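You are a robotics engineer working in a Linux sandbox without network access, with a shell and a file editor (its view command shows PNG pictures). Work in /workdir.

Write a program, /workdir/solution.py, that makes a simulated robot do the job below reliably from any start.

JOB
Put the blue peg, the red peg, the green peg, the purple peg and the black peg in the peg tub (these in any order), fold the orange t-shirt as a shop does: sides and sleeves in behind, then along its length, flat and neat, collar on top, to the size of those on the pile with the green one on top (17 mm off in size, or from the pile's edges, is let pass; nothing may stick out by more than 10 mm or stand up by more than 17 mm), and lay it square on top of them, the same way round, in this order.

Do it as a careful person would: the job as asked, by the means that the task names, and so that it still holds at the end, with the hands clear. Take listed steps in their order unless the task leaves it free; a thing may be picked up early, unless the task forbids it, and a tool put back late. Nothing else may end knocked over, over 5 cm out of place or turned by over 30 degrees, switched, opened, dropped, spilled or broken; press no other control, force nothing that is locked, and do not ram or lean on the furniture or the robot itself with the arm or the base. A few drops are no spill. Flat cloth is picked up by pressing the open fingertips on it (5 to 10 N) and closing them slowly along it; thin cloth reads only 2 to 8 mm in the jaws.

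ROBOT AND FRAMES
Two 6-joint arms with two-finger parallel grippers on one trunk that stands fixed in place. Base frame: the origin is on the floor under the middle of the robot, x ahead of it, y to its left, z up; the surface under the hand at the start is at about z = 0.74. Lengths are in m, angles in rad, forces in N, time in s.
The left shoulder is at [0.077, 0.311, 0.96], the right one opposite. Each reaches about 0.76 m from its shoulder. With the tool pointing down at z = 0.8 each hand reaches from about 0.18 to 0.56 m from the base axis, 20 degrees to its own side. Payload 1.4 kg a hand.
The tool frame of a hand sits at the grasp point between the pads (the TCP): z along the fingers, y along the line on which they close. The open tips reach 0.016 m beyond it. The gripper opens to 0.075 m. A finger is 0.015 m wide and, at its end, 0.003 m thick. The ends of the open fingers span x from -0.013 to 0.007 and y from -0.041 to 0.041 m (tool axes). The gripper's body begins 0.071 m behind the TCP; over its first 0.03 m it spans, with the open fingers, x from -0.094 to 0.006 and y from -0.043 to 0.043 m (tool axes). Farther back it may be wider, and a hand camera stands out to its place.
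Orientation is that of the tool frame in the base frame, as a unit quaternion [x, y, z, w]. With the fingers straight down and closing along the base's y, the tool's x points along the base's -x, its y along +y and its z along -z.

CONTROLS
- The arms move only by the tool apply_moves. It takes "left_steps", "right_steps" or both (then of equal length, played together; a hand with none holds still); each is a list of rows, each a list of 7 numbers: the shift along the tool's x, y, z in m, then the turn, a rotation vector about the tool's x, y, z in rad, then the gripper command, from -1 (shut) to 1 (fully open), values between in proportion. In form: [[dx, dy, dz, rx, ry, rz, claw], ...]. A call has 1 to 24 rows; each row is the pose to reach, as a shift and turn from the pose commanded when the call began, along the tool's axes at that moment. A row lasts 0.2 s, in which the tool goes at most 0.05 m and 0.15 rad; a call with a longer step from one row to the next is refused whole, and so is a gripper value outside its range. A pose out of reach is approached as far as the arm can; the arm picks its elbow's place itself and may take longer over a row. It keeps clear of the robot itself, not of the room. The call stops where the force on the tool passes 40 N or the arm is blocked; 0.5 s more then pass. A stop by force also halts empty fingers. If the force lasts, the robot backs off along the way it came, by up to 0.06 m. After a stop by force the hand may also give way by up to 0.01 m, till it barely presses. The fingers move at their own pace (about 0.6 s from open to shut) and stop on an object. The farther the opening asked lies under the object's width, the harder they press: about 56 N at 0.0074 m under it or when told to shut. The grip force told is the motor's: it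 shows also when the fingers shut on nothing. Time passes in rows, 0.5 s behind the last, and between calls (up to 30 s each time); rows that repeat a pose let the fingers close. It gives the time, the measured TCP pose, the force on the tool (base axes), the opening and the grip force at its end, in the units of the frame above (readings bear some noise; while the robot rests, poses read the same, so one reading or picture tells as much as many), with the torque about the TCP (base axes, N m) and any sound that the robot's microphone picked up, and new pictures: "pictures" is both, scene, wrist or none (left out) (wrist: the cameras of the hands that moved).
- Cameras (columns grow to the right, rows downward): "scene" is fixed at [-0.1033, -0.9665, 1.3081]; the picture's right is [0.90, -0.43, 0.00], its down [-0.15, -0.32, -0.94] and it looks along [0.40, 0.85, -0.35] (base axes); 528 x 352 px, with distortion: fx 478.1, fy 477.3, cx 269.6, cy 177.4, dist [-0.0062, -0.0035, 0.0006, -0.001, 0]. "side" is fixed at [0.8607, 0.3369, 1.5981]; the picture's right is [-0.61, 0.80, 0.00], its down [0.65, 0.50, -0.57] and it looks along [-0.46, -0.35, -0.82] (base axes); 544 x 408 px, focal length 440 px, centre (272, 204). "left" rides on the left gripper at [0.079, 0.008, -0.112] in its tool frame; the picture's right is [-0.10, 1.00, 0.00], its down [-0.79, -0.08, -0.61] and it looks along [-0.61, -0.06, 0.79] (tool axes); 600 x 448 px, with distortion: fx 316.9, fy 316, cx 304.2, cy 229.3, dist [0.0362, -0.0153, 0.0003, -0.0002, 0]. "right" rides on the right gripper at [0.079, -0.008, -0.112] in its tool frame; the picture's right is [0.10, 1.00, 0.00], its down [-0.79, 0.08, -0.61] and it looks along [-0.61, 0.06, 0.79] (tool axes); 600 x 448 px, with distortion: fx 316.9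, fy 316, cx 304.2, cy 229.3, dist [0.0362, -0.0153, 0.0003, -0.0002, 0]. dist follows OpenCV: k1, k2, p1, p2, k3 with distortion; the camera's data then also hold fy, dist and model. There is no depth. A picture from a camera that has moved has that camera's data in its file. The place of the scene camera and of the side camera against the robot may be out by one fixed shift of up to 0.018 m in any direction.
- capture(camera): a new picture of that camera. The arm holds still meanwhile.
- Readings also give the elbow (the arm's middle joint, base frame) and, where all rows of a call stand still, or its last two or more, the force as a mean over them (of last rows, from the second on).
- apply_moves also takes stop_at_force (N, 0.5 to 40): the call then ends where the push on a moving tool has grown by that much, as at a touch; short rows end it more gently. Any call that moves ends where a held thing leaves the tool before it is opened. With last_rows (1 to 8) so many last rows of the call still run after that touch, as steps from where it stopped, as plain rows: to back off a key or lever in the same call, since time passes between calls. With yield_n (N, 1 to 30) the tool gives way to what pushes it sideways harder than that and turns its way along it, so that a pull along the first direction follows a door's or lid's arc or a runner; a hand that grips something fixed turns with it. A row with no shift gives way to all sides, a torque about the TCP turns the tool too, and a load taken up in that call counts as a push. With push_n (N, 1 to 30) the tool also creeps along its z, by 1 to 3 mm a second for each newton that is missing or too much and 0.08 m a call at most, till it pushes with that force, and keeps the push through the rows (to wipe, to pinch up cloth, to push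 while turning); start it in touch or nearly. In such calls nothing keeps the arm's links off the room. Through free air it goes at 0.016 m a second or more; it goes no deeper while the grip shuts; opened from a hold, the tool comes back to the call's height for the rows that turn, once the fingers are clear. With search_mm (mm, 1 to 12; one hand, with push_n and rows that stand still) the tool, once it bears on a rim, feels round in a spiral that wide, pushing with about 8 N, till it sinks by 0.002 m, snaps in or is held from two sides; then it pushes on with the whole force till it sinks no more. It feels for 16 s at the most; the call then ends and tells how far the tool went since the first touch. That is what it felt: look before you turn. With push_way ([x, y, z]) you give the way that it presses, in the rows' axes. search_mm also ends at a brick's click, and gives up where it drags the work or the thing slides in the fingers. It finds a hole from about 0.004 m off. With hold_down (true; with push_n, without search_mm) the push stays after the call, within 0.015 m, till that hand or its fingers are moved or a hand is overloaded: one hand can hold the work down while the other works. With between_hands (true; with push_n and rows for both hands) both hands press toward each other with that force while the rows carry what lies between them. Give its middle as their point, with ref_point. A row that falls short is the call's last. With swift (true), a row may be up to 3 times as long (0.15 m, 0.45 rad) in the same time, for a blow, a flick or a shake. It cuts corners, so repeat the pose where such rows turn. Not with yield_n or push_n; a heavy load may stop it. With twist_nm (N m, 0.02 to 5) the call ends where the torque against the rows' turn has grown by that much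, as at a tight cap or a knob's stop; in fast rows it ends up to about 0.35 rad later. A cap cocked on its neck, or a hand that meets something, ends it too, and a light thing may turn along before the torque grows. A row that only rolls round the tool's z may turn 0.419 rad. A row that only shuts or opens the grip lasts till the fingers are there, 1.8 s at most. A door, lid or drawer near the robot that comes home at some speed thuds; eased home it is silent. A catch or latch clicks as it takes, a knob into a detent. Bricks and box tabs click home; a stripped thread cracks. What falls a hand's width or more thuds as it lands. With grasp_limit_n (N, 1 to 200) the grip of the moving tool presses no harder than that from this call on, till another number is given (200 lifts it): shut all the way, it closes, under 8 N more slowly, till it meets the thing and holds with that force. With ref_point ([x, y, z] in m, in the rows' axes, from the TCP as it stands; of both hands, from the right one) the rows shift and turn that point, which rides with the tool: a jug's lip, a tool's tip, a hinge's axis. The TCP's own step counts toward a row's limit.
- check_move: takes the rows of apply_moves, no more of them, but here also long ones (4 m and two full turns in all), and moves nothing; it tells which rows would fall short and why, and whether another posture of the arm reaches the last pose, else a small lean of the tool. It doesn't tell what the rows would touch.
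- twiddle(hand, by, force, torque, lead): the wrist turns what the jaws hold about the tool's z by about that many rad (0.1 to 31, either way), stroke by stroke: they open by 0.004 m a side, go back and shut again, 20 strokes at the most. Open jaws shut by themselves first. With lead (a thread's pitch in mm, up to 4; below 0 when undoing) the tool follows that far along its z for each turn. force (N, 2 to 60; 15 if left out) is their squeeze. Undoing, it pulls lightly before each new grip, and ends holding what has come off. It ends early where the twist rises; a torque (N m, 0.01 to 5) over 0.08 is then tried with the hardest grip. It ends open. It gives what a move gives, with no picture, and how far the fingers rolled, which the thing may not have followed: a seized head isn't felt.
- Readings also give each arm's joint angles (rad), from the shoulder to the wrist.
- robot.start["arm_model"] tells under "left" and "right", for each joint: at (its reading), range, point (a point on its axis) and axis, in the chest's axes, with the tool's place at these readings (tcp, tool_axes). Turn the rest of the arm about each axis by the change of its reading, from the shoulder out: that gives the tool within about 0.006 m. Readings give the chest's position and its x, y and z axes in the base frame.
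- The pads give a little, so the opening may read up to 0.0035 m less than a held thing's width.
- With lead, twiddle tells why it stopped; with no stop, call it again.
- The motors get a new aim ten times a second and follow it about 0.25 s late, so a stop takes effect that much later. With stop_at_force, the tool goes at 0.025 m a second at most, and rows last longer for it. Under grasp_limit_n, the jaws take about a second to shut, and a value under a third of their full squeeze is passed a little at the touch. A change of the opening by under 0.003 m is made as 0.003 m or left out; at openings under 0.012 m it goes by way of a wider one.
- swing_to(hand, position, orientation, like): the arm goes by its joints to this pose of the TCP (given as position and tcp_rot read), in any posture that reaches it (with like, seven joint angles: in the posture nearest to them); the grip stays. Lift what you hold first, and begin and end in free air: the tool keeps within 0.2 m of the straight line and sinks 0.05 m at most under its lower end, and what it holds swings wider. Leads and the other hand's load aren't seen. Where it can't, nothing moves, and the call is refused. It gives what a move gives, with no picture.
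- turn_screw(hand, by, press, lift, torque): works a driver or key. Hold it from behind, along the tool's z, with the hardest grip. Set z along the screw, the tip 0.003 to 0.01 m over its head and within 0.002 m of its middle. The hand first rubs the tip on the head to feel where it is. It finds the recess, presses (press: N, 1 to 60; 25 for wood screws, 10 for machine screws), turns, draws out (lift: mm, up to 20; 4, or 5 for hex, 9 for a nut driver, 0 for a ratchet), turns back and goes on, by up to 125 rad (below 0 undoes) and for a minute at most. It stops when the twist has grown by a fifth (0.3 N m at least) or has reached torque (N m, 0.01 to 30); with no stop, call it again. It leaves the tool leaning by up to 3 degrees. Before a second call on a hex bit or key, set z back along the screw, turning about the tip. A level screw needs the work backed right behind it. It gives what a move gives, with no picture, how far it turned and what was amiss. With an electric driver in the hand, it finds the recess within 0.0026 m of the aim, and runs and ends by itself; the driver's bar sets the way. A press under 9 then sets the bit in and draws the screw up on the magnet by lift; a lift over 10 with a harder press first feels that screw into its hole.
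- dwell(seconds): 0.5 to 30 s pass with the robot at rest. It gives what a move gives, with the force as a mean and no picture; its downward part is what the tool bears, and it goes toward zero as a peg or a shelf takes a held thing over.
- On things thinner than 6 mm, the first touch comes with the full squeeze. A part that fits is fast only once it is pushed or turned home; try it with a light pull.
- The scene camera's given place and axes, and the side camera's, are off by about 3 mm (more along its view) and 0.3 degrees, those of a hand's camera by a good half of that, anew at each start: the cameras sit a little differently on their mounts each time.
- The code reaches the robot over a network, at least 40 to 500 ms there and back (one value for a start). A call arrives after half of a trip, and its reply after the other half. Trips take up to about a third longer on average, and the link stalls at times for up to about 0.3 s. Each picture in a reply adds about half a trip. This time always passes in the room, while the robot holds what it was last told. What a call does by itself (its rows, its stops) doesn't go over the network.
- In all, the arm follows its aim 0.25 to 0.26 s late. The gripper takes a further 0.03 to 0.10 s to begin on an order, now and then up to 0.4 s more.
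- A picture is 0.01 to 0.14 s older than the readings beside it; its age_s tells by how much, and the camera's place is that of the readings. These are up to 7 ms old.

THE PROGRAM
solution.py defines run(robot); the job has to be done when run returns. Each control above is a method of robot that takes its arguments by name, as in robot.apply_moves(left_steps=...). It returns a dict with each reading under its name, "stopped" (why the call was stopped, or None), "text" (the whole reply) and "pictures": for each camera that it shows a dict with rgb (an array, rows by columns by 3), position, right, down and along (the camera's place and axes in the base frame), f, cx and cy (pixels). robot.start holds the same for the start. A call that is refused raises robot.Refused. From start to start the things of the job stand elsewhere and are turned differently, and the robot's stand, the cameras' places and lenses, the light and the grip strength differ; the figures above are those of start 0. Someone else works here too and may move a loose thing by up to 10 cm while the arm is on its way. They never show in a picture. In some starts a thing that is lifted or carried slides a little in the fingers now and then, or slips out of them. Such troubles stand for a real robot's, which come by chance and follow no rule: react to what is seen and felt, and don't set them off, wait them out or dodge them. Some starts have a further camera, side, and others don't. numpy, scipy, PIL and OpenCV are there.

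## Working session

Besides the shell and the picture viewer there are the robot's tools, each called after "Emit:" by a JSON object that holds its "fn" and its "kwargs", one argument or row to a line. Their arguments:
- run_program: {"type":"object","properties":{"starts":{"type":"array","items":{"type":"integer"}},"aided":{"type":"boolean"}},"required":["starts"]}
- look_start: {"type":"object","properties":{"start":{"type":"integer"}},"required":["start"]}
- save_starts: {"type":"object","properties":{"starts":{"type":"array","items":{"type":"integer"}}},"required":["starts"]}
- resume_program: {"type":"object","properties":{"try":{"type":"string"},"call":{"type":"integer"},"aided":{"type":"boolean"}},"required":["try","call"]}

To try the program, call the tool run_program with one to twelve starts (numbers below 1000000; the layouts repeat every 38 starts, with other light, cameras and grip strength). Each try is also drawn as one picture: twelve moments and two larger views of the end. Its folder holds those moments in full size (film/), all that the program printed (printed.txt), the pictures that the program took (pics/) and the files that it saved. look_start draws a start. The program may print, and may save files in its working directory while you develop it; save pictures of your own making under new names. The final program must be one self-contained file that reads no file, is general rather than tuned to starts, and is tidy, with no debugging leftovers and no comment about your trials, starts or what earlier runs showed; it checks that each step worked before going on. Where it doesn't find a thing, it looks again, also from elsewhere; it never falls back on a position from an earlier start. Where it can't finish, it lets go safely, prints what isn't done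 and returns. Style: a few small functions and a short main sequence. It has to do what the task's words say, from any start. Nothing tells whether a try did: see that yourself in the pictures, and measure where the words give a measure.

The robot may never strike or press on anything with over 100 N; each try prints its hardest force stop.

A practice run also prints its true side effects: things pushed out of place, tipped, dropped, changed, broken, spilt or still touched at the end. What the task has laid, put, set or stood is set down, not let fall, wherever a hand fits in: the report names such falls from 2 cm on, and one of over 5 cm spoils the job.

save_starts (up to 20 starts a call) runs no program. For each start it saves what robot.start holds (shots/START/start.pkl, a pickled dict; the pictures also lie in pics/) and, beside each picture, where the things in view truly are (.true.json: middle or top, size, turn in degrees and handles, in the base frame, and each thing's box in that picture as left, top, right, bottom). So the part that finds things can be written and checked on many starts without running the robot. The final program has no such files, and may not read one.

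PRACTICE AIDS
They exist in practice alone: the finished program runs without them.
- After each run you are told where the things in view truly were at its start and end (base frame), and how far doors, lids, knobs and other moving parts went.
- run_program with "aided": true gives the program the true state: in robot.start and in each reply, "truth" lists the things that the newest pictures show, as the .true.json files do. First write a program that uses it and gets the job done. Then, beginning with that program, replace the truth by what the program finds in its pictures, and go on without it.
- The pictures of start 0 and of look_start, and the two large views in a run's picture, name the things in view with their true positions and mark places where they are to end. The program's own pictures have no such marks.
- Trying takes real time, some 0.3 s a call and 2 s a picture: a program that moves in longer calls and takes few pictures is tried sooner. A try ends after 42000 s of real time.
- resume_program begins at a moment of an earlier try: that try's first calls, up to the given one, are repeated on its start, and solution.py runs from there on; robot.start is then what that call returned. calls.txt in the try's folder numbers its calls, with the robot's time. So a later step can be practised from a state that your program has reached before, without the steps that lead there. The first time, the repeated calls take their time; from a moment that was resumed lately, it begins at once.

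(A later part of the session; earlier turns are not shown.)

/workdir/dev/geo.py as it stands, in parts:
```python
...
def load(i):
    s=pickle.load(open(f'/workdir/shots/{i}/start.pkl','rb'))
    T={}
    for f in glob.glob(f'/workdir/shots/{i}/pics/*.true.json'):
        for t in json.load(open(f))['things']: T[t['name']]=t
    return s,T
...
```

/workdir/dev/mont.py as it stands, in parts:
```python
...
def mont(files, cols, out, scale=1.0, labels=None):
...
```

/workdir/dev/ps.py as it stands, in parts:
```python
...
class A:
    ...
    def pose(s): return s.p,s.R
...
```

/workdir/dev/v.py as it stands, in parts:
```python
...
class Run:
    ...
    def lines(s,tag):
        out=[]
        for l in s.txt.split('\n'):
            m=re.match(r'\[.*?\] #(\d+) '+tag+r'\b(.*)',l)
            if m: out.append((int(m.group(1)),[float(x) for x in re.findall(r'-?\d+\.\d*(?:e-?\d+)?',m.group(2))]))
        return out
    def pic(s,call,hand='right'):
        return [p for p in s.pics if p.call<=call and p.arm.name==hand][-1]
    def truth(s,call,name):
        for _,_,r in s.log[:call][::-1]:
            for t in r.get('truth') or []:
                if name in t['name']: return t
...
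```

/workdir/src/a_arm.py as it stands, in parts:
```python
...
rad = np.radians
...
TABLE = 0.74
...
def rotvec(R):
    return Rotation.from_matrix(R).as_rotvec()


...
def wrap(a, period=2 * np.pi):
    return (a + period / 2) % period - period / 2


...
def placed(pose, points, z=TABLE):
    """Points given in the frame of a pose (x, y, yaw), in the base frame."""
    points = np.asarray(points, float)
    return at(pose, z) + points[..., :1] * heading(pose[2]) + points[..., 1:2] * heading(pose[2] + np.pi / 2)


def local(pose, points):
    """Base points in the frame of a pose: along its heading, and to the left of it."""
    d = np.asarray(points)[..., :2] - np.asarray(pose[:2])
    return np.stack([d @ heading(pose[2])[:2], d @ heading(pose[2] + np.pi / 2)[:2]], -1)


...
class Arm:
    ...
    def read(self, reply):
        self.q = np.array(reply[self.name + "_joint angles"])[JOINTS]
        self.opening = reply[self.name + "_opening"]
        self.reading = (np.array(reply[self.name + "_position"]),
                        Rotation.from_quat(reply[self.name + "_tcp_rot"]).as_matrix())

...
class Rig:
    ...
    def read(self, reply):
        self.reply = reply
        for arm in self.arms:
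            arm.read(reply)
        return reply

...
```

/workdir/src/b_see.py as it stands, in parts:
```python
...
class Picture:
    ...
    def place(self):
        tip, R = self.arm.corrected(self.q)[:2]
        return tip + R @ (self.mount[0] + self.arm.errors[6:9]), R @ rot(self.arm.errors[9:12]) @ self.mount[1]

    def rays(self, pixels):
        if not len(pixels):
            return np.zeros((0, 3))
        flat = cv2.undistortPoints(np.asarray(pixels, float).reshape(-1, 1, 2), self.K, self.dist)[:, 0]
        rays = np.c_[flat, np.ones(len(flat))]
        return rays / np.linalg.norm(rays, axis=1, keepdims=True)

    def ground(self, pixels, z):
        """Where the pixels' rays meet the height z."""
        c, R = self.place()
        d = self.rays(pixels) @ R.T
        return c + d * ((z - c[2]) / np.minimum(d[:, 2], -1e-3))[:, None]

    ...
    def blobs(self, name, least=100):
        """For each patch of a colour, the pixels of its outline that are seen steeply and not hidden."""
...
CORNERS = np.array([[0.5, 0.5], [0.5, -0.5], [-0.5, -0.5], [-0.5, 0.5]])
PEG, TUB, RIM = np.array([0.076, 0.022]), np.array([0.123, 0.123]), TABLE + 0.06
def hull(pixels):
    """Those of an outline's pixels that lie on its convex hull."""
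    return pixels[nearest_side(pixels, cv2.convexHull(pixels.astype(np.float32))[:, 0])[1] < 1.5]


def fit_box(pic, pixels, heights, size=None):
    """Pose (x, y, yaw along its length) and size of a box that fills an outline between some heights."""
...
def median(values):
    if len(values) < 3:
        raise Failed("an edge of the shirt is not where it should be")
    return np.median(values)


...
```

```bash
cd /workdir; cat dev/q2.py; python3 dev/q2.py 022_start201 022_start204 022_start209 022_start218 022_start216 2>&1 | cut -c1-200; cat dev/fake.py | head -120
```

```text
exec(open('/workdir/dev/v.py').read())
for name in sys.argv[1:]:
    r=Run(name); end=r.lines('pile')[0][0]; print(r.name); prev=None
    D={c:v for c,v in r.lines('down') if c<end}; a=r.arms['left']
    for i,(n,kw,x) in enumerate(r.log[:end]):
        if i+1 in D or i in D or i-1 in D:
            T={t['name'].split()[0][:3]:t for t in x.get('truth') or [] if ' peg' in t['name'] and 'tub' not in t['name']}
            print(' ',i+1,n,D.get(i+1,''),'open',x.get('left_opening'),{k:int((t['centre'][2]-TABLE)*1e3) for k,t in T.items()},x.get('text','').split('sound')[-1][:50] if 'sound' in x.get('text','') else '')
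022_201
  44 apply_moves [0.7004, 0.0284, 0.7696, -2.3, -0.1, -3.3, 1.5, 0.0203, 51.1] open 0.0203 {'blu': 26, 'red': 8, 'gre': 8, 'pur': 8, 'bla': 8} 
  45 apply_moves  open 0.0291 {'blu': 12, 'red': 8, 'gre': 8, 'pur': 8, 'bla': 8} 
  46 apply_moves  open 0.0746 {'blu': 12, 'red': 8, 'gre': 8, 'pur': 8, 'bla': 8} 
  56 apply_moves [0.7106, 0.0678, 0.7696, 1.9, -1.4, 4.0, 2.0, 0.02, 51.0] open 0.02 {'blu': 12, 'red': 8, 'gre': 8, 'pur': 8, 'bla': 35} 
  57 apply_moves  open 0.0291 {'blu': 12, 'red': 8, 'gre': 8, 'pur': 8, 'bla': 12} 
  58 apply_moves  open 0.0749 {'blu': 12, 'red': 8, 'gre': 8, 'pur': 8, 'bla': 12} 
  70 apply_moves [0.7039, 0.0306, 0.7749, 2.9, -0.5, 5.7, 3.0, 0.0203, 51.0] open 0.0203 {'blu': 12, 'red': 38, 'gre': 8, 'pur': 8, 'bla': 12} 
  71 apply_moves  open 0.0294 {'blu': 12, 'red': 28, 'gre': 8, 'pur': 8, 'bla': 12} 
  72 apply_moves  open 0.0746 {'blu': 12, 'red': 28, 'gre': 8, 'pur': 8, 'bla': 12} 
  88 apply_moves [0.7069, 0.0598, 0.7726, -4.5, -0.0, -1.8, 2.3, 0.0203, 51.7] open 0.0203 {'blu': 12, 'red': 28, 'gre': 32, 'pur': 8, 'bla': 12} 
  89 apply_moves  open 0.0294 {'blu': 12, 'red': 28, 'gre': 28, 'pur': 8, 'bla': 12} 
  90 apply_moves  open 0.0746 {'blu': 12, 'red': 28, 'gre': 28, 'pur': 8, 'bla': 12} 
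  110 apply_moves [0.7022, 0.0502, 0.7756, 6.6, -1.4, 18.2, 4.2, 0.0211, 51.5] open 0.0211 {'blu': 12, 'red': 28, 'gre': 33, 'pur': 50, 'bla': 12} 
  111 apply_moves  open 0.0299 {'blu': 12, 'red': 28, 'gre': 28, 'pur': 29, 'bla': 12} 
  112 apply_moves  open 0.0746 {'blu': 12, 'red': 28, 'gre': 28, 'pur': 29, 'bla': 12} 
022_204
  42 apply_moves [0.5842, 0.1621, 0.7602, 0.1, -0.2, 0.0, 1.2, 0.0205, 57.9] open 0.0205 {'blu': 33, 'red': 8, 'gre': 8, 'pur': 8, 'bla': 8} 
  43 apply_moves  open 0.0295 {'blu': 12, 'red': 8, 'gre': 8, 'pur': 8, 'bla': 8} 
  44 apply_moves  open 0.0749 {'blu': 12, 'red': 8, 'gre': 8, 'pur': 8, 'bla': 8} 
  57 apply_moves [0.5843, 0.1981, 0.7536, -4.5, 1.0, -0.4, 1.5, 0.0214, 58.2] open 0.0214 {'blu': 12, 'red': 8, 'gre': 24, 'pur': 8, 'bla': 8} 
  58 apply_moves  open 0.0304 {'blu': 12, 'red': 8, 'gre': 12, 'pur': 8, 'bla': 8} 
  59 apply_moves  open 0.0749 {'blu': 12, 'red': 8, 'gre': 12, 'pur': 8, 'bla': 8} 
  73 apply_moves [0.5865, 0.1703, 0.76, -3.4, 0.7, 1.7, 5.9, 0.0203, 58.1] open 0.0203 {'blu': 12, 'red': 28, 'gre': 12, 'pur': 8, 'bla': 8} 
  74 apply_moves  open 0.0293 {'blu': 12, 'red': 28, 'gre': 12, 'pur': 8, 'bla': 8} 
  75 apply_moves  open 0.0747 {'blu': 12, 'red': 28, 'gre': 12, 'pur': 8, 'bla': 8} 
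  88 apply_moves [0.5858, 0.1989, 0.76, -2.1, 0.7, 2.8, 3.9, 0.0202, 58.0] open 0.0202 {'blu': 12, 'red': 28, 'gre': 12, 'pur': 8, 'bla': 28} 
  89 apply_moves  open 0.0292 {'blu': 12, 'red': 28, 'gre': 12, 'pur': 8, 'bla': 28} 
  90 apply_moves  open 0.0747 {'blu': 12, 'red': 28, 'gre': 12, 'pur': 8, 'bla': 28} 
  102 apply_moves [0.5851, 0.1826, 0.771, 4.1, -2.2, 17.0, 1.6, 0.0202, 58.1] open 0.0202 {'blu': 12, 'red': 28, 'gre': 12, 'pur': 52, 'bla': 28} 
  103 apply_moves  open 0.0292 {'blu': 12, 'red': 28, 'gre': 12, 'pur': 44, 'bla': 28} 
  104 apply_moves  open 0.0751 {'blu': 12, 'red': 28, 'gre': 12, 'pur': 44, 'bla': 28} 
022_209
  51 apply_moves [0.667, 0.0924, 0.749, 0.9, -0.1, 12.6, 2.4, 0.0206, 54.8] open 0.0206 {'blu': 8, 'red': 25, 'gre': 8, 'pur': 8, 'bla': 8} 
  52 apply_moves  open 0.0296 {'blu': 8, 'red': 12, 'gre': 8, 'pur': 8, 'bla': 8} 
  53 apply_moves  open 0.0751 {'blu': 8, 'red': 12, 'gre': 8, 'pur': 8, 'bla': 8} 
  65 apply_moves [0.6721, 0.1269, 0.749, -2.7, 0.3, 1.6, 0.9, 0.0215, 55.1] open 0.0215 {'blu': 8, 'red': 12, 'gre': 8, 'pur': 8, 'bla': 13} 
  66 apply_moves  open 0.0304 {'blu': 8, 'red': 12, 'gre': 8, 'pur': 8, 'bla': 12} 
  67 apply_moves  open 0.0751 {'blu': 8, 'red': 12, 'gre': 8, 'pur': 8, 'bla': 12} 
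  80 apply_moves [0.668, 0.0946, 0.76, 1.8, -1.0, 16.4, 1.0, 0.0203, 55.3] open 0.0203 {'blu': 40, 'red': 12, 'gre': 8, 'pur': 8, 'bla': 12} 
  81 apply_moves  open 0.0293 {'blu': 12, 'red': 12, 'gre': 8, 'pur': 8, 'bla': 12} 
  82 apply_moves  open 0.0748 {'blu': 12, 'red': 12, 'gre': 8, 'pur': 8, 'bla': 12} 
  96 apply_moves [0.6651, 0.1247, 0.76, -1.3, -2.5, 9.7, 1.1, 0.0209, 55.0] open 0.0209 {'blu': 12, 'red': 12, 'gre': 8, 'pur': 32, 'bla': 12} 
  97 apply_moves  open 0.0299 {'blu': 12, 'red': 12, 'gre': 8, 'pur': 28, 'bla': 12} 
  98 apply_moves  open 0.0751 {'blu': 12, 'red': 12, 'gre': 8, 'pur': 28, 'bla': 12} 
  124 apply_moves [0.6654, 0.11, 0.7822, -2.4, 2.4, 5.8, 1.0, 0.0203, 54.7] open 0.0203 {'blu': 12, 'red': 12, 'gre': 57, 'pur': 36, 'bla': 12} 
  125 apply_moves  open 0.0293 {'blu': 12, 'red': 12, 'gre': 44, 'pur': 28, 'bla': 12} 
  126 apply_moves  open 0.0751 {'blu': 12, 'red': 12, 'gre': 44, 'pur': 28, 'bla': 12} 
022_218
  45 apply_moves [0.6469, 0.0274, 0.7616, 7.3, -3.0, 16.5, 1.7, 0.0214, 59.6] open 0.0214 {'blu': 8, 'red': 8, 'gre': 39, 'pur': 8, 'bla': 8} 
  46 apply_moves  open 0.0304 {'blu': 8, 'red': 8, 'gre': 12, 'pur': 8, 'bla': 8} 
  47 apply_moves  open 0.0749 {'blu': 8, 'red': 8, 'gre': 12, 'pur': 8, 'bla': 8} 
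  60 apply_moves [0.6398, 0.0594, 0.757, 2.2, -1.1, 9.2, 4.0, 0.0208, 59.2] open 0.0208 {'blu': 8, 'red': 28, 'gre': 12, 'pur': 8, 'bla': 8} 
  61 apply_moves  open 0.0298 {'blu': 8, 'red': 15, 'gre': 12, 'pur': 8, 'bla': 8} 
  62 apply_moves  open 0.0746 {'blu': 8, 'red': 15, 'gre': 12, 'pur': 8, 'bla': 8} 
  74 apply_moves [0.6419, 0.028, 0.76, 1.8, -0.5, 7.3, 4.1, 0.0198, 58.7] open 0.0198 {'blu': 8, 'red': 15, 'gre': 12, 'pur': 8, 'bla': 29} 
  75 apply_moves  open 0.0291 {'blu': 8, 'red': 15, 'gre': 12, 'pur': 8, 'bla': 28} 
  76 apply_moves  open 0.0746 {'blu': 8, 'red': 15, 'gre': 12, 'pur': 8, 'bla': 28} 
  89 apply_moves [0.6335, 0.0642, 0.76, 7.9, -5.8, 21.6, 5.7, 0.0205, 59.0] open 0.0205 {'blu': 8, 'red': 15, 'gre': 12, 'pur': 36, 'bla': 28} 
  90 apply_moves  open 0.0205 {'blu': 8, 'red': 15, 'gre': 12, 'pur': 89, 'bla': 28} 
  91 apply_moves  open 0.0205 {'blu': 8, 'red': 15, 'gre': 12, 'pur': 168, 'bla': 28} 
  96 apply_moves [0.6368, 0.0544, 0.76, 14.0, -7.0, 27.6, 8.3, 0.0205, 58.5] open 0.0205 {'blu': 8, 'red': 15, 'gre': 12, 'pur': 43, 'bla': 28} 
  97 apply_moves  open 0.0205 {'blu': 8, 'red': 15, 'gre': 12, 'pur': 72, 'bla': 28} 
  98 apply_moves  open 0.0205 {'blu': 8, 'red': 15, 'gre': 12, 'pur': 174, 'bla': 28} 
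  104 apply_moves [0.6451, 0.0486, 0.76, 17.5, -8.8, 28.9, 6.1, 0.0205, 58.7] open 0.0205 {'blu': 8, 'red': 15, 'gre': 12, 'pur': 44, 'bla': 28} 
  105 apply_moves  open 0.0294 {'blu': 8, 'red': 15, 'gre': 12, 'pur': 15, 'bla': 28} 
  106 apply_moves  open 0.0749 {'blu': 8, 'red': 15, 'gre': 12, 'pur': 15, 'bla': 28} 
  125 apply_moves [0.635, 0.0479, 0.7801, 1.9, 1.6, 2.6, 1.3, 0.0198, 58.9] open 0.0198 {'blu': 49, 'red': 15, 'gre': 12, 'pur': 15, 'bla': 28} 
  126 apply_moves  open 0.0288 {'blu': 32, 'red': 15, 'gre': 12, 'pur': 15, 'bla': 28} 
  127 apply_moves  open 0.0749 {'blu': 32, 'red': 15, 'gre': 12, 'pur': 15, 'bla': 28} 
022_216
  47 apply_moves [0.532, 0.0598, 0.7602, -1.4, 0.9, 1.1, 5.4, 0.0209, 57.4] open 0.0209 {'blu': 8, 'red': 8, 'gre': 27, 'pur': 8, 'bla': 8} 
  48 apply_moves  open 0.0297 {'blu': 8, 'red': 8, 'gre': 12, 'pur': 8, 'bla': 8} 
  49 apply_moves  open 0.075 {'blu': 8, 'red': 8, 'gre': 12, 'pur': 8, 'bla': 8} 
  64 apply_moves [0.5483, 0.0961, 0.7581, -6.6, 1.0, -0.9, 4.9, 0.0205, 58.1] open 0.0205 {'blu': 8, 'red': 8, 'gre': 12, 'pur': 8, 'bla': 24} 
  65 apply_moves  open 0.0295 {'blu': 8, 'red': 8, 'gre': 12, 'pur': 8, 'bla': 12} 
  66 apply_moves  open 0.0748 {'blu': 8, 'red': 8, 'gre': 12, 'pur': 8, 'bla': 12} 
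  81 apply_moves [0.5385, 0.0627, 0.76, -6.8, 2.4, 3.6, 8.4, 0.02, 57.9] open 0.02 {'blu': 8, 'red': 8, 'gre': 12, 'pur': 28, 'bla': 12} 
  82 apply_moves  open 0.029 {'blu': 8, 'red': 8, 'gre': 12, 'pur': 16, 'bla': 13} 
  83 apply_moves  open 0.0746 {'blu': 8, 'red': 8, 'gre': 12, 'pur': 12, 'bla': 12} 
  100 apply_moves [0.5507, 0.0896, 0.76, -0.8, 0.8, 6.1, 2.6, 0.0205, 57.9] open 0.0205 {'blu': 8, 'red': 28, 'gre': 12, 'pur': 12, 'bla': 12} 
  101 apply_moves  open 0.0295 {'blu': 8, 'red': 28, 'gre': 12, 'pur': 12, 'bla': 12} 
  102 apply_moves  open 0.0746 {'blu': 8, 'red': 28, 'gre': 12, 'pur': 12, 'bla': 12} 
  123 apply_moves [0.5442, 0.0763, 0.771, 8.6, -2.9, 12.2, 0.9, 0.02, 58.4] open 0.02 {'blu': 48, 'red': 28, 'gre': 12, 'pur': 12, 'bla': 12} 
  124 apply_moves  open 0.029 {'blu': 31, 'red': 28, 'gre': 12, 'pur': 12, 'bla': 12} 
  125 apply_moves  open 0.075 {'blu': 31, 'red': 28, 'gre': 12, 'pur': 12, 'bla': 12} 
"""Kinematic stand-in for the robot, to catch slips in the code before a real try."""
import sys, pickle, json, glob, os, numpy as np
from scipy.spatial.transform import Rotation
src=open('/workdir/solution.py').read(); G={}; exec(compile(src,'solution.py','exec'),G); cv2=G['cv2']
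class Fake:
    class Refused(Exception): pass
    def __init__(s,n):
        s.start=pickle.load(open(f'/workdir/shots/{n%38}/start.pkl','rb')); T={}
        for f in glob.glob(f'/workdir/shots/{n%38}/pics/*.true.json'):
            for t in json.load(open(f))['things']: T[t['name']]=t
        H=pickle.load(open('/workdir/dev/homes.pkl','rb'))
        if n%38 in H: T['folded green t-shirt']=H[n%38]
        s.T=T; c=np.array(T['orange t-shirt']['own_corners'])[:,:2]; v=(c[1]-c[0])+(c[2]-c[3]); s.sh=np.r_[(c[0]+c[1])/2,G['angle'](v)-np.pi/2]
        s.edge=min(s.sh[0]-0.03,0.29); s.pile=np.r_[s.sh[:2]+[0.18,-0.43],0.1] if 'folded green t-shirt' not in T else np.r_[T['folded green t-shirt']['centre'][:2],np.radians(T['folded green t-shirt']['yaw']+90)]; s.shape=G['RIM_POINTS'][::3].copy(); s.holds=0; s.shut=False; s.peg=None
        s.arms={h:G['Arm'](s.start,h,{}) for h in('left','right')}; s.r={k:v for k,v in s.start.items() if k!='pictures'}; s.r['text']=''; s.r['stopped']=None
        s.loc={h:G['Picture'](s.start['pictures'][h],s.arms[h]).mount for h in s.arms}; s.hand={h:np.load(f'/workdir/dev/hand_{h}.npy') for h in s.arms}
    def apply_moves(s,**kw):
        for h,a in s.arms.items():
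            rows=kw.get(h+'_steps')
            if rows is None: continue
            assert 1<=len(rows)<=24; p0,R0=a.command; last=np.zeros(3),np.eye(3)
            for r in rows:
                d,R=np.array(r[:3]),G['rot'](r[3:6]); assert np.linalg.norm(d-last[0])<=0.05 and np.linalg.norm(G['rotvec'](last[1].T@R))<=0.15 and -1<=r[6]<=1; last=d,R
                p,R=p0+R0@d,R0@R; old=a.goal()[0]; q=a.solve(p+R@G['TIP'],R,-0.05); a.aim=a.aim if q is None else q; tip=a.goal()[0]
                if q is None: print('miss',h,p)
                if h=='right':
                    if (r[6]==1 or s.holds>5) and s.old is not None: s.pressed(old,tip,s.old,R)
                    s.old=R
                    if s.shut and r[6]>-1: s.released(tip)
                    s.shut=r[6]==-1
                    if s.holds==4 and s.shut and tip[2]>0.97 and not hasattr(s,'slid'): s.slid=1; s.sh[0]=tip[0]-0.027-0.18; s.shape[:,0]=np.maximum(s.shape[:,0],0.22)
                else:
                    if r[6]==-1 and not s.peg and tip[2]<0.77 and s.holds<4: s.peg=min([n for n in s.T if 'tub' not in n and 'peg' in n],key=lambda n:np.linalg.norm(np.array(s.T[n]['centre'])-tip)); s.T.pop(s.peg)
                    if r[6]>-1: s.peg=None
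            a.command=p,R; q=np.zeros(7); a.q=a.aim; q[G['JOINTS']]=a.aim-(G['RIG'].__dict__[h].trail*G['DEAD_BAND']+G['RIG'].__dict__[h].bias)
            s.r.update({h+'_joint angles':list(q),h+'_position':list(p),h+'_tcp_rot':list(Rotation.from_matrix(R).as_quat()),h+'_opening':max(0.021 if h=='left' and s.holds<4 else 0.004,(r[6]+1)*0.0375)}); n=len(rows)
            a.q=q[G['JOINTS']]
        s.r['t']+=0.2*n+0.8
        return dict(s.r)
    def check_move(s,**kw): return dict(text='')
    old=None
    def pressed(s,a,b,Ra,Rb):
        da=G['wrap'](G['angle'](Rb[:,1])-G['angle'](Ra[:,1])) if s.holds>=5 else 0
        def move(p): p[:2]=b[:2]+(G['rot']([0,0,da])@np.r_[p[:2]-a[:2],0])[:2]; p[2]+=da
        z=max(a[2],b[2])
        if s.holds>5:
            la,lb=G['local'](s.pile,a),G['local'](s.pile,b); f=lambda l:(np.abs(l)-[0.1145,0.0945]).max()
            if z<0.762 and f(lb)<0.006 and f(lb)<f(la): move(s.pile); move(s.sh)
        elif (np.abs(G['local'](s.pile,a))<[0.11,0.09]).all():
            if z<(0.808 if s.holds>5 else 0.79):
                move(s.pile)
                if s.holds>5: move(s.sh)
        elif z<(0.762 if s.holds==5 else 0.748): move(s.sh)
    def released(s,tip):
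        s.holds+=1
        if s.holds==2: s.shape[:,1]=np.maximum(s.shape[:,1],-0.093)
        if s.holds==4: s.shape[:,1]=np.minimum(s.shape[:,1],0.093)
        if s.holds==5: s.shape[:,0]=np.maximum(s.shape[:,0],0.225)
        if s.holds>=6: s.sh=np.r_[G['placed'](s.pile,(-0.339,0))[:2],s.pile[2]]
    def capture(s,camera):
        d=dict(s.start['pictures'][camera]); a=s.arms[camera]; tip,R=a.chain(a.q)[:2]; c,C=tip+R@s.loc[camera][0],R@s.loc[camera][1]
        d.update(position=c,right=C[:,0],down=C[:,1],along=C[:,2]); pic=G['Picture'](d,a)
        im=np.zeros((448,600,3),np.uint8); im[:]=(110,100,90)
        def poly(pts,col):
            L=(pts-c)@C
            if L[:,2].max()<0.03: return
            pts=np.vstack([np.linspace(p,q,30 if len(pts)<9 else 2) for p,q in zip(pts,np.roll(pts,-1,0))]); L=(pts-c)@C; L=L[L[:,2]>0.02]; f=L[:,:2]/L[:,2:]; r2=np.minimum((f**2).sum(1,keepdims=True),2)
            uv=f*(1+pic.dist[0]*r2+pic.dist[1]*r2**2)*pic.K.diagonal()[:2]+pic.K[:2,2]
            cv2.fillPoly(im,[np.int32(np.clip(uv,-9000,9000)*8)],col,cv2.LINE_AA,3)
        B=np.array([[-.5,-.5],[.5,-.5],[.5,.5],[-.5,.5]]); pl=G['placed']
        poly(pl((s.edge+0.4,-0.2,0),B*[0.8,1.6]),(210,205,195)); poly(pl(s.pile,B*[0.22,0.18],0.772),(80,150,90)); poly(pl(s.pile,B*[0.04,0.05]-[0.04,0],0.78),(220,190,80))
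        poly(pl(s.sh,s.shape,0.742 if s.holds<6 else 0.79),(200,100,40))
        for n,t in s.T.items():
            if 'tub' in n:
                for z in np.linspace(0.74,0.8,12): poly(pl((*t.get('top',t.get('centre'))[:2],np.radians(t['yaw'])),B*0.122,z),(190,165,20))
            elif 'peg' in n:
                for z in (0.741,0.748,0.755): poly(pl((*t['centre'][:2],np.radians(t['yaw'])),B*[0.076,0.024],z),dict(blue=(30,70,170),red=(170,30,35),green=(20,120,60),purple=(110,50,150),black=(30,30,30))[n.split()[0]])
        if s.r[camera+'_opening']<0.03: cv2.fillPoly(im,[np.int32([[270,205],[330,205],[440,380],[460,447],[140,447],[160,380]])],(20,20,20))
        else: im[s.hand[camera]&(np.arange(448)>170)[:,None]&(np.abs(np.arange(600)-300)<270)]=20
        d['rgb']=im
        return {'pictures':{camera:d},'stopped':None}
init=G['Rig'].__init__
def hook(self,robot): init(self,robot); G['RIG']=self
G['Rig'].__init__=hook
P0=dict(G.get('P',{}))
for n in map(int,sys.argv[1:]):
    G.get('P',{}).update(P0)
    d=f'/tmp/fake_start{n}'; os.system(f'rm -rf {d}; mkdir -p {d}'); os.chdir(d); f=Fake(n); G['run'](f); print(n,'t',round(f.r['t']))
```

```bash
cd /workdir; cat > dev/y4.py <<'E'
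exec(open('/workdir/dev/v.py').read())
F=[];L=[]
for d in sorted(sum((glob.glob('/workdir/runs/'+g) for g in sys.argv[1].split(',')),[])):
    r=Run(d.split('/')[-1])
    for m in re.finditer(r'#(\d+) tub \[.*?\] None',r.txt):
        c=int(m.group(1)); pic=r.pic(c,'left')
        patches=[b for b in pic.blobs("yellow",300) if np.ptp(pic.ground(b,RIM),axis=0).max()>0.04]
        if not patches: print(r.name,c,'no patch'); continue
        px=np.vstack(patches)[::2]; pose,_,e=fit_box(pic,px,np.linspace(TABLE+0.004,RIM,7),TUB); t=r.truth(c,'tub')
        print(r.name,c,'err %.4f'%e,np.ptp(local(pose,pic.ground(px,RIM)),axis=0),pose[:2]-np.array(t.get('top',t.get('centre'))[:2]),len(patches))
        if len(F)<8:
            im=pic.rgb[...,::-1].copy()
            for x,y in px: cv2.circle(im,(int(x),int(y)),1,(0,0,255),-1)
            F.append(im); L.append(r.name+' %d'%c)
mont(F,4,'/workdir/dev/a.png',0.6,L)
E
python3 dev/y4.py '019*,020*,022*'
```

```text
019_117 94 err 0.0040 [0.135 0.126] [ 0.0057 -0.0022] 1
019_118 92 err 0.0031 [0.1435 0.1247] [ 0.0014 -0.0007] 1
019_118 119 err 0.0033 [0.1481 0.1269] [ 0.0018 -0.0051] 1
019_123 40 err 0.0040 [0.1754 0.1334] [ 0.0273 -0.0094] 1
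019_123 56 err 0.0093 [0.1779 0.1559] [ 0.072  -0.0237] 1
019_123 87 err 0.0076 [0.1795 0.1416] [ 0.043  -0.0152] 1
019_130 80 err 0.0043 [0.1442 0.1254] [0.0009 0.0015] 1
019_136 81 err 0.0030 [0.1296 0.1252] [ 0.0015 -0.0012] 1
019_136 100 err 0.0088 [0.1302 0.1248] [0.0013 0.    ] 1
019_142 38 err 0.0032 [0.1488 0.1269] [-0.0058 -0.0064] 1
019_142 68 err 0.0041 [0.1475 0.1287] [-0.0006 -0.0101] 1
019_142 86 err 0.0036 [0.1508 0.1289] [ 0.0043 -0.0044] 1
019_142 123 err 0.0046 [0.147  0.1275] [ 0.001 -0.006] 1
019_144 67 err 0.0039 [0.1449 0.1261] [ 0.0072 -0.0032] 1
020_166 83 err 0.0044 [0.1369 0.1244] [0.0034 0.0007] 2
020_170 42 err 0.0038 [0.141  0.1348] [ 0.04   -0.0041] 1
020_170 70 err 0.0072 [0.1777 0.1491] [ 0.0581 -0.0298] 1
020_170 95 err 0.0073 [0.1589 0.1473] [ 0.0532 -0.0242] 1
020_170 118 err 0.0055 [0.1708 0.1457] [ 0.0588 -0.014 ] 2
020_170 142 err 0.0070 [0.1473 0.1474] [ 0.0579 -0.0149] 1
020_171 113 err 0.0040 [0.1524 0.1233] [ 0.0072 -0.0007] 1
020_178 40 err 0.0068 [0.1271 0.1167] [-0.0165  0.0067] 1
020_178 56 err 0.0074 [0.1273 0.117 ] [-0.0119  0.0139] 1
020_178 71 err 0.0075 [0.1275 0.1171] [-0.0155  0.0074] 1
020_178 91 err 0.0266 [0.1318 0.1192] [-0.0089  0.0045] 1
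020_178 117 err 0.0225 [0.1152 0.1107] [-0.0359  0.01  ] 1
022_190 82 err 0.0031 [0.1514 0.1225] [ 0.0025 -0.0023] 1
022_204 67 err 0.0043 [0.1355 0.1241] [0.0014 0.0003] 1
022_216 40 err 0.0035 [0.1387 0.1212] [ 0.0011 -0.0012] 1
022_216 57 err 0.0073 [0.1285 0.1163] [-0.0122  0.0091] 1
022_216 74 err 0.0066 [0.1317 0.1177] [-0.0083  0.0062] 1
022_216 91 err 0.0150 [0.1274 0.1163] [-0.0129  0.0077] 1
022_216 114 err 0.0217 [0.1295 0.1169] [-0.0116  0.0051] 1
022_218 83 err 0.0031 [0.1538 0.1301] [-0.001  -0.0046] 1
022_218 118 err 0.0034 [0.154 0.131] [-0.     -0.0054] 1
022_224 84 err 0.0159 [0.1461 0.1255] [-0.0002 -0.0001] 1
022_227 89 err 0.0034 [0.1427 0.124 ] [-0.0004  0.0024] 1
```

View /workdir/dev/a.png

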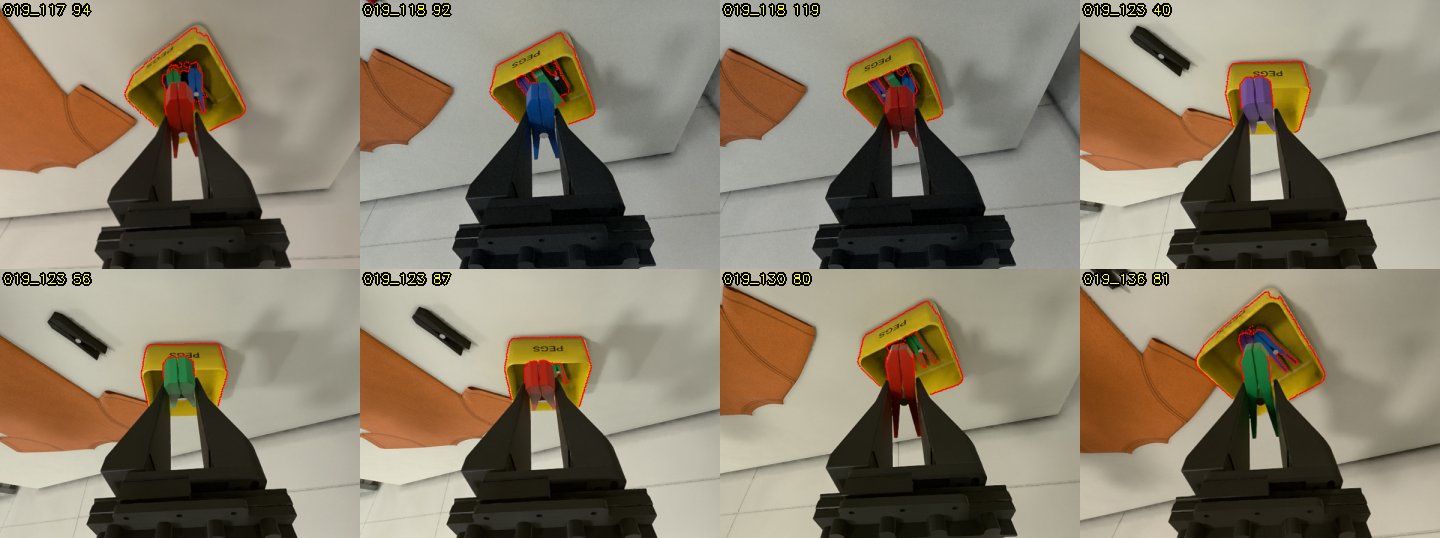

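```bash
cd /workdir; cat > dev/y5.py <<'E'
exec(open('/workdir/dev/v.py').read())
R=[]
for d in sorted(sum((glob.glob('/workdir/runs/'+g) for g in sys.argv[1].split(',')),[])):
    r=Run(d.split('/')[-1])
    for m in re.finditer(r'#(\d+) tub \[',r.txt):
        c=int(m.group(1)); pic=r.pic(c,'left')
        patches=[b for b in pic.blobs("yellow",300) if np.ptp(pic.ground(b,RIM),axis=0).max()>0.04]
        if not patches: continue
        t=r.truth(c,'tub'); T=np.r_[t.get('top',t.get('centre'))[:2],rad(t['yaw'])]; row=[]
        for px in (np.vstack(patches)[::2],hull(np.vstack(patches))[::2]):
            pose,_,e=fit_box(pic,px,np.linspace(TABLE+0.004,RIM,7),TUB)
            row+=[e*1e3,np.ptp(local(pose,pic.ground(px,RIM)),axis=0).min()*1e3,*((pose[:2]-T[:2])*1e3),np.degrees(wrap(pose[2]-T[2],np.pi/2))]
        R.append(row+[np.degrees(np.arccos(-pic.place()[1][2,2])),np.linalg.norm(pic.place()[0][:2]-T[:2])*1e3])
        if max(np.hypot(*row[2:4]),np.hypot(*row[7:9]))>11 or row[5]>3: print(r.name,c,np.round(R[-1],1))
R=np.array(R); pickle.dump(R,open('/tmp/tub.pkl','wb'))
for o in (0,5):
    ok=(R[:,o]<3)&(R[:,o+1]>90); e=np.hypot(R[:,o+2],R[:,o+3]); print(len(R),ok.sum(),np.percentile(e[ok],[50,90,99,100]),R[ok,o+2:o+5].mean(0),R[ok,o+2:o+5].std(0))
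E
python3 dev/y5.py '019*,020*,022*'
```

```text
019_123 40 [  4.  133.4  27.3  -9.4   0.    1.  133.4  27.1  -9.5   0.   59.5 240.9]
019_123 56 [  9.3 155.9  72.  -23.7  -0.1   4.6 155.8  71.4 -24.4  -0.2  60.  227.9]
019_123 72 [  2.  130.7  19.6  -7.6  -0.8   1.2 130.5  19.7  -7.4  -0.6  58.6 237.6]
019_123 87 [  7.6 141.6  43.  -15.2  -0.3   2.5 141.6  43.  -15.2  -0.3  58.9 231.1]
019_123 113 [  1.3 126.7  10.7  -6.2  -0.5   1.4 126.7  10.8  -6.   -0.6  57.7 238.8]
020_160 70 [  2.1 138.9  23.5  -0.4   1.4   0.7 138.5  23.4  -0.2   1.3  48.6 171.2]
020_160 123 [  2.  138.8  23.5  -1.8   1.    0.7 138.6  23.4  -1.7   0.9  48.9 170.2]
020_170 42 [  3.8 134.8  40.   -4.1  -0.7   0.8 135.6  35.3 -11.2  -1.6  48.7 163. ]
020_170 52 [  1.3 126.7  20.8   0.1  -1.    1.1 126.3  20.7   0.1  -0.7  49.4 157.3]
020_170 70 [  7.2 149.1  58.1 -29.8  -2.    0.6 149.1  58.  -29.7  -2.   50.2 157.7]
020_170 95 [  7.3 147.3  53.2 -24.2  -2.    0.6 147.1  53.1 -24.2  -1.8  49.9 158.3]
020_170 118 [  5.5 145.7  58.8 -14.   -1.    0.8 145.7  50.9 -26.2  -1.6  50.3 163.9]
020_170 142 [  7.  147.3  57.9 -14.9  -0.5   0.6 147.   52.4 -23.7  -1.1  50.  159.8]
020_178 40 [  6.8 116.7 -16.5   6.7   0.9   2.3 116.7 -16.5   6.7   1.   50.2 163.8]
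020_178 56 [  7.4 117.  -11.9  13.9   1.9   1.9 117.  -15.3   7.1   0.9  50.  164.8]
020_178 71 [  7.5 117.1 -15.5   7.4   1.    2.  117.1 -15.6   7.5   0.9  50.  165.1]
020_178 101 [  2.1 125.6  11.1  -1.7   1.6   0.8 125.6  11.   -1.7   1.6  46.4 167.2]
020_178 117 [ 22.5 110.7 -35.9  10.    0.6   1.6 110.7 -36.   10.1   0.5  47.6 161.4]
022_199 54 [  1.  125.9  11.7  -0.3   0.8   0.9 125.9  11.7  -0.3   0.8  58.2 244.8]
022_216 57 [  7.3 116.3 -12.2   9.1   2.    1.4 116.3 -15.9   2.    1.   49.9 169.6]
022_216 74 [  6.6 117.7  -8.3   6.2   1.9   1.2 117.7 -11.2   0.5   1.2  49.7 171.5]
022_216 91 [ 15.  116.3 -12.9   7.7   1.3   1.3 116.3 -16.8   0.3   0.2  50.  166.6]
022_216 114 [ 21.7 116.9 -11.6   5.1   1.4   1.4 116.9 -15.   -1.4   0.4  49.7 169. ]
022_378 41 [  4.3 125.3 -10.1  14.3   1.2   0.6 125.3 -10.2  14.3   1.1  48.1 191.6]
022_378 55 [  3.3 125.6 -10.6  14.5   1.3   0.7 125.4 -10.6  14.5   1.1  48.2 192.5]
022_378 68 [  3.3 125.3 -11.4  10.7   1.    0.9 125.2 -11.4  10.8   0.9  48.1 193. ]
022_378 82 [  3.1 125.  -11.5  11.7   1.    0.7 124.9 -11.6  11.7   0.9  48.5 193. ]
022_378 96 [  3.7 125.1 -12.2  11.5   0.9   0.7 125.1 -12.4  11.5   0.9  48.4 195. ]
184 142 [ 3.7814  9.1427 22.5062 23.5745] [ 3.0065 -1.8251 -0.2321] [4.7448 2.4327 0.6473]
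184 183 [ 4.1286 16.7129 57.7014 65.1663] [ 3.0548 -1.8703 -0.2277] [10.9515  5.3247  0.7539]
```

```bash
cd /workdir; cat > dev/y6.py <<'E'
exec(open('/workdir/dev/v.py').read())
D=[]
if not os.path.exists('/tmp/tubs.pkl'):
  for d in sorted(sum((glob.glob('/workdir/runs/'+g) for g in sys.argv[1].split(',')),[])):
    r=Run(d.split('/')[-1]); end=r.lines('pile')[0][0]; close={int(m.group(1)) for m in re.finditer(r'#(\d+) tub \[',r.txt)}
    for pic in r.pics:
        if pic.arm.name!='left' or not 27<pic.call<end: continue
        patches=[b for b in pic.blobs("yellow",300) if np.ptp(pic.ground(b,RIM),axis=0).max()>0.04]
        if not patches: continue
        t=r.truth(pic.call,'tub'); T=np.r_[t.get('top',t.get('centre'))[:2],rad(t['yaw'])]; c,R=pic.place(); px=np.vstack(patches)
        D.append((r.name,pic.call,pic.call in close,T,c,pic.rays(px)@R.T,px))
  pickle.dump(D,open('/tmp/tubs.pkl','wb'))
D=pickle.load(open('/tmp/tubs.pkl','rb'))
class P:
    def __init__(s,c,d,px): s.c=c; s.m={tuple(p):x for p,x in zip(px,d)}
    def ground(s,px,z):
        d=np.array([s.m[tuple(p)] for p in px]); return s.c+d*((z-s.c[2])/np.minimum(d[:,2],-1e-3))[:,None]
def fit_box(pic, pixels, heights, size=None):
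    layers = np.array([pic.ground(pixels, z)[:, :2] for z in heights])
    (x, y), sides, turn = cv2.minAreaRect((layers.mean(0) * 1000).astype(np.float32))
    guess = np.array([x / 1000, y / 1000, rad(turn + 90 * (sides[0] < sides[1])), max(sides) / 1000, min(sides) / 1000])
    def misfit(v):
        return (np.abs(local(v, layers)) - (v[3:] if size is None else np.array(size)) / 2).max(2).min(0)
    best = guess
    for scale in (0.05, 0.006, 0.0015):
        best = least_squares(lambda v: np.r_[misfit(v), (v - guess) * [0.05, 0.05, 0, 0.05, 0.05]], best, loss="cauchy", f_scale=scale, x_scale=[1, 1, 10, 1, 1]).x
    return best[:3], best[3:], np.abs(misfit(best)), misfit(best)
R=[]
for name,call,close,T,c,d,px in D:
    pic=P(c,d,px); h=hull(px)[::2]; pose,_,e,m=fit_box(pic,h,np.linspace(TABLE+0.004,RIM,7),TUB)
    row=[close,np.median(e)*1e3,np.percentile(e,80)*1e3,m.max()*1e3,np.ptp(local(pose,pic.ground(h,RIM)),axis=0).min()*1e3,*((pose[:2]-T[:2])*1e3),np.degrees(wrap(pose[2]-T[2],np.pi/2)),np.linalg.norm(c[:2]-T[:2])*1e3,(c[2]-TABLE)*1e3]; R.append(row)
    if (np.hypot(*row[5:7])>(11 if close else 20) and row[1]<3 and row[4]>90) or (close and row[1]>3): print(name,call,np.round(row,1))
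R=np.array(R)
for cl in (1,0):
    S=R[R[:,0]==cl]; ok=(S[:,1]<3)&(S[:,4]>90); e=np.hypot(S[:,5],S[:,6]); print(len(S),ok.sum(),np.percentile(e[ok],[50,90,99,100]),S[ok,5:8].mean(0),S[ok,5:8].std(0),np.percentile(S[ok,2],[50,90,99]))
E
python3 dev/y6.py '019*,020*,022*'
```

```text
019_116 34 [  0.    2.    4.7   4.  128.6 -27.1  -8.5  13.1 199.9 235.3]
019_123 40 [  1.    1.    4.5   8.5 133.4  27.1  -9.5   0.  240.9 269.6]
019_123 56 [  1.    4.   14.7  27.9 155.9  63.5 -38.   -0.6 227.9 272.7]
019_123 72 [  1.    1.2   3.8   5.6 130.5  19.7  -7.4  -0.6 237.6 268.3]
019_123 87 [  1.    2.5   8.4  11.  141.6  43.  -15.2  -0.3 231.1 268.9]
019_123 105 [  0.    1.7  36.1  74.4 160.4 -20.3 -70.2   9.2 250.5 228.3]
019_123 113 [  1.    1.4   1.7   2.  126.7  10.8  -6.   -0.6 238.8 262.8]
019_136 122 [  0.    0.1   0.3  78.3 129.3 -32.5 -11.1  -1.9 215.5 234.7]
020_160 70 [  1.    0.7   4.7   8.1 138.5  23.4  -0.2   1.3 171.2 270.4]
020_160 123 [  1.    0.7   4.7   7.6 138.6  23.4  -1.7   0.9 170.2 270.9]
020_170 42 [  1.    0.8   7.8  11.2 135.6  35.3 -11.2  -1.6 163.  271.3]
020_170 52 [  1.    1.1   1.5   1.8 126.3  20.7   0.1  -0.7 157.3 266.5]
020_170 70 [  1.    0.6  12.1  25.4 149.1  58.  -29.7  -2.  157.7 272.6]
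020_170 95 [  1.    0.6  15.9  23.4 147.1  53.1 -24.2  -1.8 158.3 271.7]
020_170 107 [  0.    1.7  13.4   3.7 126.7 -27.4  34.2  -2.  329.4 403.1]
020_170 118 [  1.    0.8  14.3  22.  145.7  50.9 -26.2  -1.6 163.9 273.1]
020_170 128 [  0.    1.   19.    5.2 121.6 -56.5  61.9  -2.7 332.2 402.8]
020_170 142 [  1.    0.6  17.1  23.3 147.   52.4 -23.7  -1.1 159.8 272.2]
020_178 32 [  0.    0.4   2.1   9.9 133.5 -17.3 -63.4  15.2 220.  232.6]
020_178 40 [  1.    2.3   8.3   1.  116.7 -16.5   6.7   1.  163.8 271.7]
020_178 56 [  1.    1.9   7.8   0.9 117.  -15.3   7.1   0.9 164.8 273.3]
020_178 71 [  1.    2.    7.8   1.  117.1 -15.6   7.5   0.9 165.1 272.1]
020_178 101 [  1.    0.8   1.4   1.4 125.6  11.   -1.7   1.6 167.2 259.8]
020_178 106 [  0.    2.    9.   20.9 137.6 100.1 -98.5   1.2 355.1 369.9]
020_178 117 [  1.    1.6  15.1   1.  110.7 -36.   10.1   0.5 161.4 268.5]
022_199 54 [  1.    0.9   1.4   1.7 125.9  11.7  -0.3   0.8 244.8 268.6]
022_216 57 [  1.    1.4   8.    0.9 116.3 -15.9   2.    1.  169.6 273.6]
022_216 74 [  1.    1.2   6.7   0.8 117.7 -11.2   0.5   1.2 171.5 273.5]
022_216 84 [  0.    1.1   3.7   4.4 120.5 -36.7 -92.2   4.1 225.6 229.5]
022_216 91 [  1.    1.3   8.3   0.9 116.3 -16.8   0.3   0.2 166.6 273. ]
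022_216 103 [  0.    1.5   8.1  25.  137.7  41.1 -43.3   0.2 354.9 374.1]
022_216 114 [  1.    1.4   7.5   0.8 116.9 -15.   -1.4   0.4 169.  273.6]
022_224 92 [  0.    0.3   4.6   8.5 126.1   5.7 -24.4  -0.6 215.3 239.3]
022_227 101 [  0.    0.3   2.    4.5 113.3 -12.9 -60.3  15.3 199.5 234.6]
022_378 32 [  0.    0.8   1.8   1.6 147.8   8.9  29.8  -1.9 311.4 382.1]
022_378 41 [  1.    0.6   3.6   0.8 125.3 -10.2  14.3   1.1 191.6 280. ]
022_378 55 [  1.    0.7   3.6   1.  125.4 -10.6  14.5   1.1 192.5 278.9]
022_378 68 [  1.    0.9   3.4   0.6 125.2 -11.4  10.8   0.9 193.  279.9]
022_378 82 [  1.    0.7   3.6   0.8 124.9 -11.6  11.7   0.9 193.  279.4]
022_378 96 [  1.    0.7   3.7   0.7 125.1 -12.4  11.5   0.9 195.  278.8]
022_378 104 [  0.    1.    1.5   1.6 128.8  -4.4  21.9  -0.4 159.6 403.4]
184 183 [ 4.1532 16.7129 57.7049 65.1663] [ 3.0566 -1.871  -0.2285] [10.9515  5.3252  0.7527] [ 2.1562  4.4391 15.2661]
350 254 [  4.9453  12.9631  78.1448 140.4212] [ 2.877  -1.9221 -0.1363] [10.1268 12.7365  1.9687] [ 1.679   2.9628 11.0631]
```

```bash
cd /workdir; python3 - <<'E'
exec(open('/workdir/dev/v.py').read())
for n,cs in (('020_start170',(42,52,70,95)),('019_start123',(40,56,72,113)),('022_start216',(40,57,91)),('020_start160',(70,123))):
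    r=Run(n); m0=[p for p in r.pics if p.arm.name=='left'][0].mount
    for c in cs:
        p=r.pic(c,'left'); name,kw,x=r.log[c-2]; d=json.load(open(p.file[:-4]+'.json'))
        st=np.array(kw['left_steps'])
        print(r.name,c,'mount diff',(p.mount[0]-m0[0])*1e3,np.degrees(rotvec(m0[1].T@p.mount[1])).round(1),'age',d.get('age_s'),'q',np.degrees(p.q).round(),'rows',len(st),'last step',(st[-1]-st[-2])[:6].round(3) if len(st)>1 else '')
print(r.log[c-1][2].keys())
E
```

```text
020_170 42 mount diff [ 0.3765  0.1506 -0.3929] [ 0.1 -0.  -0.1] age 0.034 q [21. 54. 39. 70. 89. -1.] rows 9 last step [-0.006  0.003 -0.     0.017  0.013  0.041]
020_170 52 mount diff [ 1.615  -0.5519 -0.4011] [ 0.4  0.6 -0.6] age 0.041 q [21. 55. 36. 70. 88. -2.] rows 4 last step [ 0.01  -0.002 -0.023 -0.04   0.049 -0.113]
020_170 70 mount diff [ 1.106   1.0373 -0.2878] [ 0.2  0.  -0.3] age 0.036 q [20. 55. 35. 71. 89. -1.] rows 10 last step [ 0.     0.026 -0.003 -0.003  0.012 -0.019]
020_170 95 mount diff [ 1.4426  1.0489 -0.0499] [ 0.4 -0.1  0. ] age 0.036 q [20. 55. 36. 71. 89. -0.] rows 11 last step [-0.013  0.013  0.002  0.002 -0.006  0.029]
019_123 40 mount diff [ 1.7419  1.585  -0.0811] [ 0.4 -0.3 -0.2] age 0.046 q [23. 51. 40. 62. 87.  3.] rows 9 last step [-0.005  0.    -0.007  0.04   0.031  0.043]
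019_123 56 mount diff [ 1.2444  1.815  -0.1094] [ 0.1 -0.2 -0.2] age 0.041 q [23. 55. 33. 66. 87.  3.] rows 11 last step [-0.009  0.022 -0.003  0.018  0.017  0.004]
019_123 72 mount diff [ 1.9815  1.4446 -0.9973] [ 0.3 -0.1 -0.2] age 0.025 q [23. 51. 42. 62. 87.  3.] rows 13 last step [-0.01   0.004  0.005  0.035  0.012  0.034]
019_123 113 mount diff [ 1.3932  1.9286 -0.3125] [ 0.  -0.5 -0.1] age 0.027 q [23. 51. 43. 61. 87.  4.] rows 6 last step [-0.014  0.023 -0.008  0.064  0.028  0.068]
022_216 40 mount diff [-1.3926  0.6865 -0.795 ] [-0.4 -0.4  0.4] age 0.029 q [23. 52. 43. 80. 88. -2.] rows 7 last step [-0.024  0.029 -0.008 -0.008 -0.042  0.057]
022_216 57 mount diff [-2.1172  0.3806 -2.0818] [-0.9 -0.5  0.5] age 0.044 q [23. 51. 45. 79. 88. -1.] rows 8 last step [-0.02   0.012 -0.003  0.008 -0.018  0.051]
022_216 91 mount diff [-1.6647  0.4415 -2.0667] [-0.4 -0.8  0.4] age 0.056 q [22. 52. 44. 79. 88. -1.] rows 7 last step [-0.015  0.017 -0.002  0.039  0.009  0.062]
020_160 70 mount diff [ 1.5325  0.5515 -1.0541] [ 0.9 -0.1 -0.3] age 0.043 q [ 9. 57. 34. 74. 88.  1.] rows 13 last step [-0.01   0.006  0.006  0.002 -0.005  0.013]
020_160 123 mount diff [ 2.6392  2.0184 -0.2498] [ 1.4 -0.6  0. ] age 0.021 q [ 9. 57. 33. 74. 89.  3.] rows 9 last step [-0.019  0.011  0.004  0.032  0.001  0.073]
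dict_keys(['stopped', 'text', 'taken', 'truth'])
```

```bash
cd /workdir; cat > dev/y7.py <<'E'
exec(open('/workdir/dev/v.py').read())
F=[];L=[]
for n,cs in (('020_start170',(42,52,70,95)),('019_start123',(40,56,113)),('022_start216',(40,57)),('020_start160',(70,)),('020_start178',(40,117))):
    r=Run(n)
    for c in cs:
        p=r.pic(c,'left'); t=r.truth(c,'tub'); T=np.r_[t.get('top',t.get('centre'))[:2],rad(t['yaw'])]; im=p.rgb[...,::-1].copy(); C,R=p.place()
        for z in (TABLE,RIM):
            X=(placed(T,CORNERS*TUB,z)-C)@R; uv=cv2.projectPoints(X,np.zeros(3),np.zeros(3),p.K,p.dist)[0][:,0]
            cv2.polylines(im,[np.int32(uv)],True,(255,0,0),1)
        F.append(im[20:320,100:500]); L.append(r.name+' %d'%c)
mont(F,4,'/workdir/dev/a.png',1,L)
E
python3 dev/y7.py
```

```text
(no output)
```

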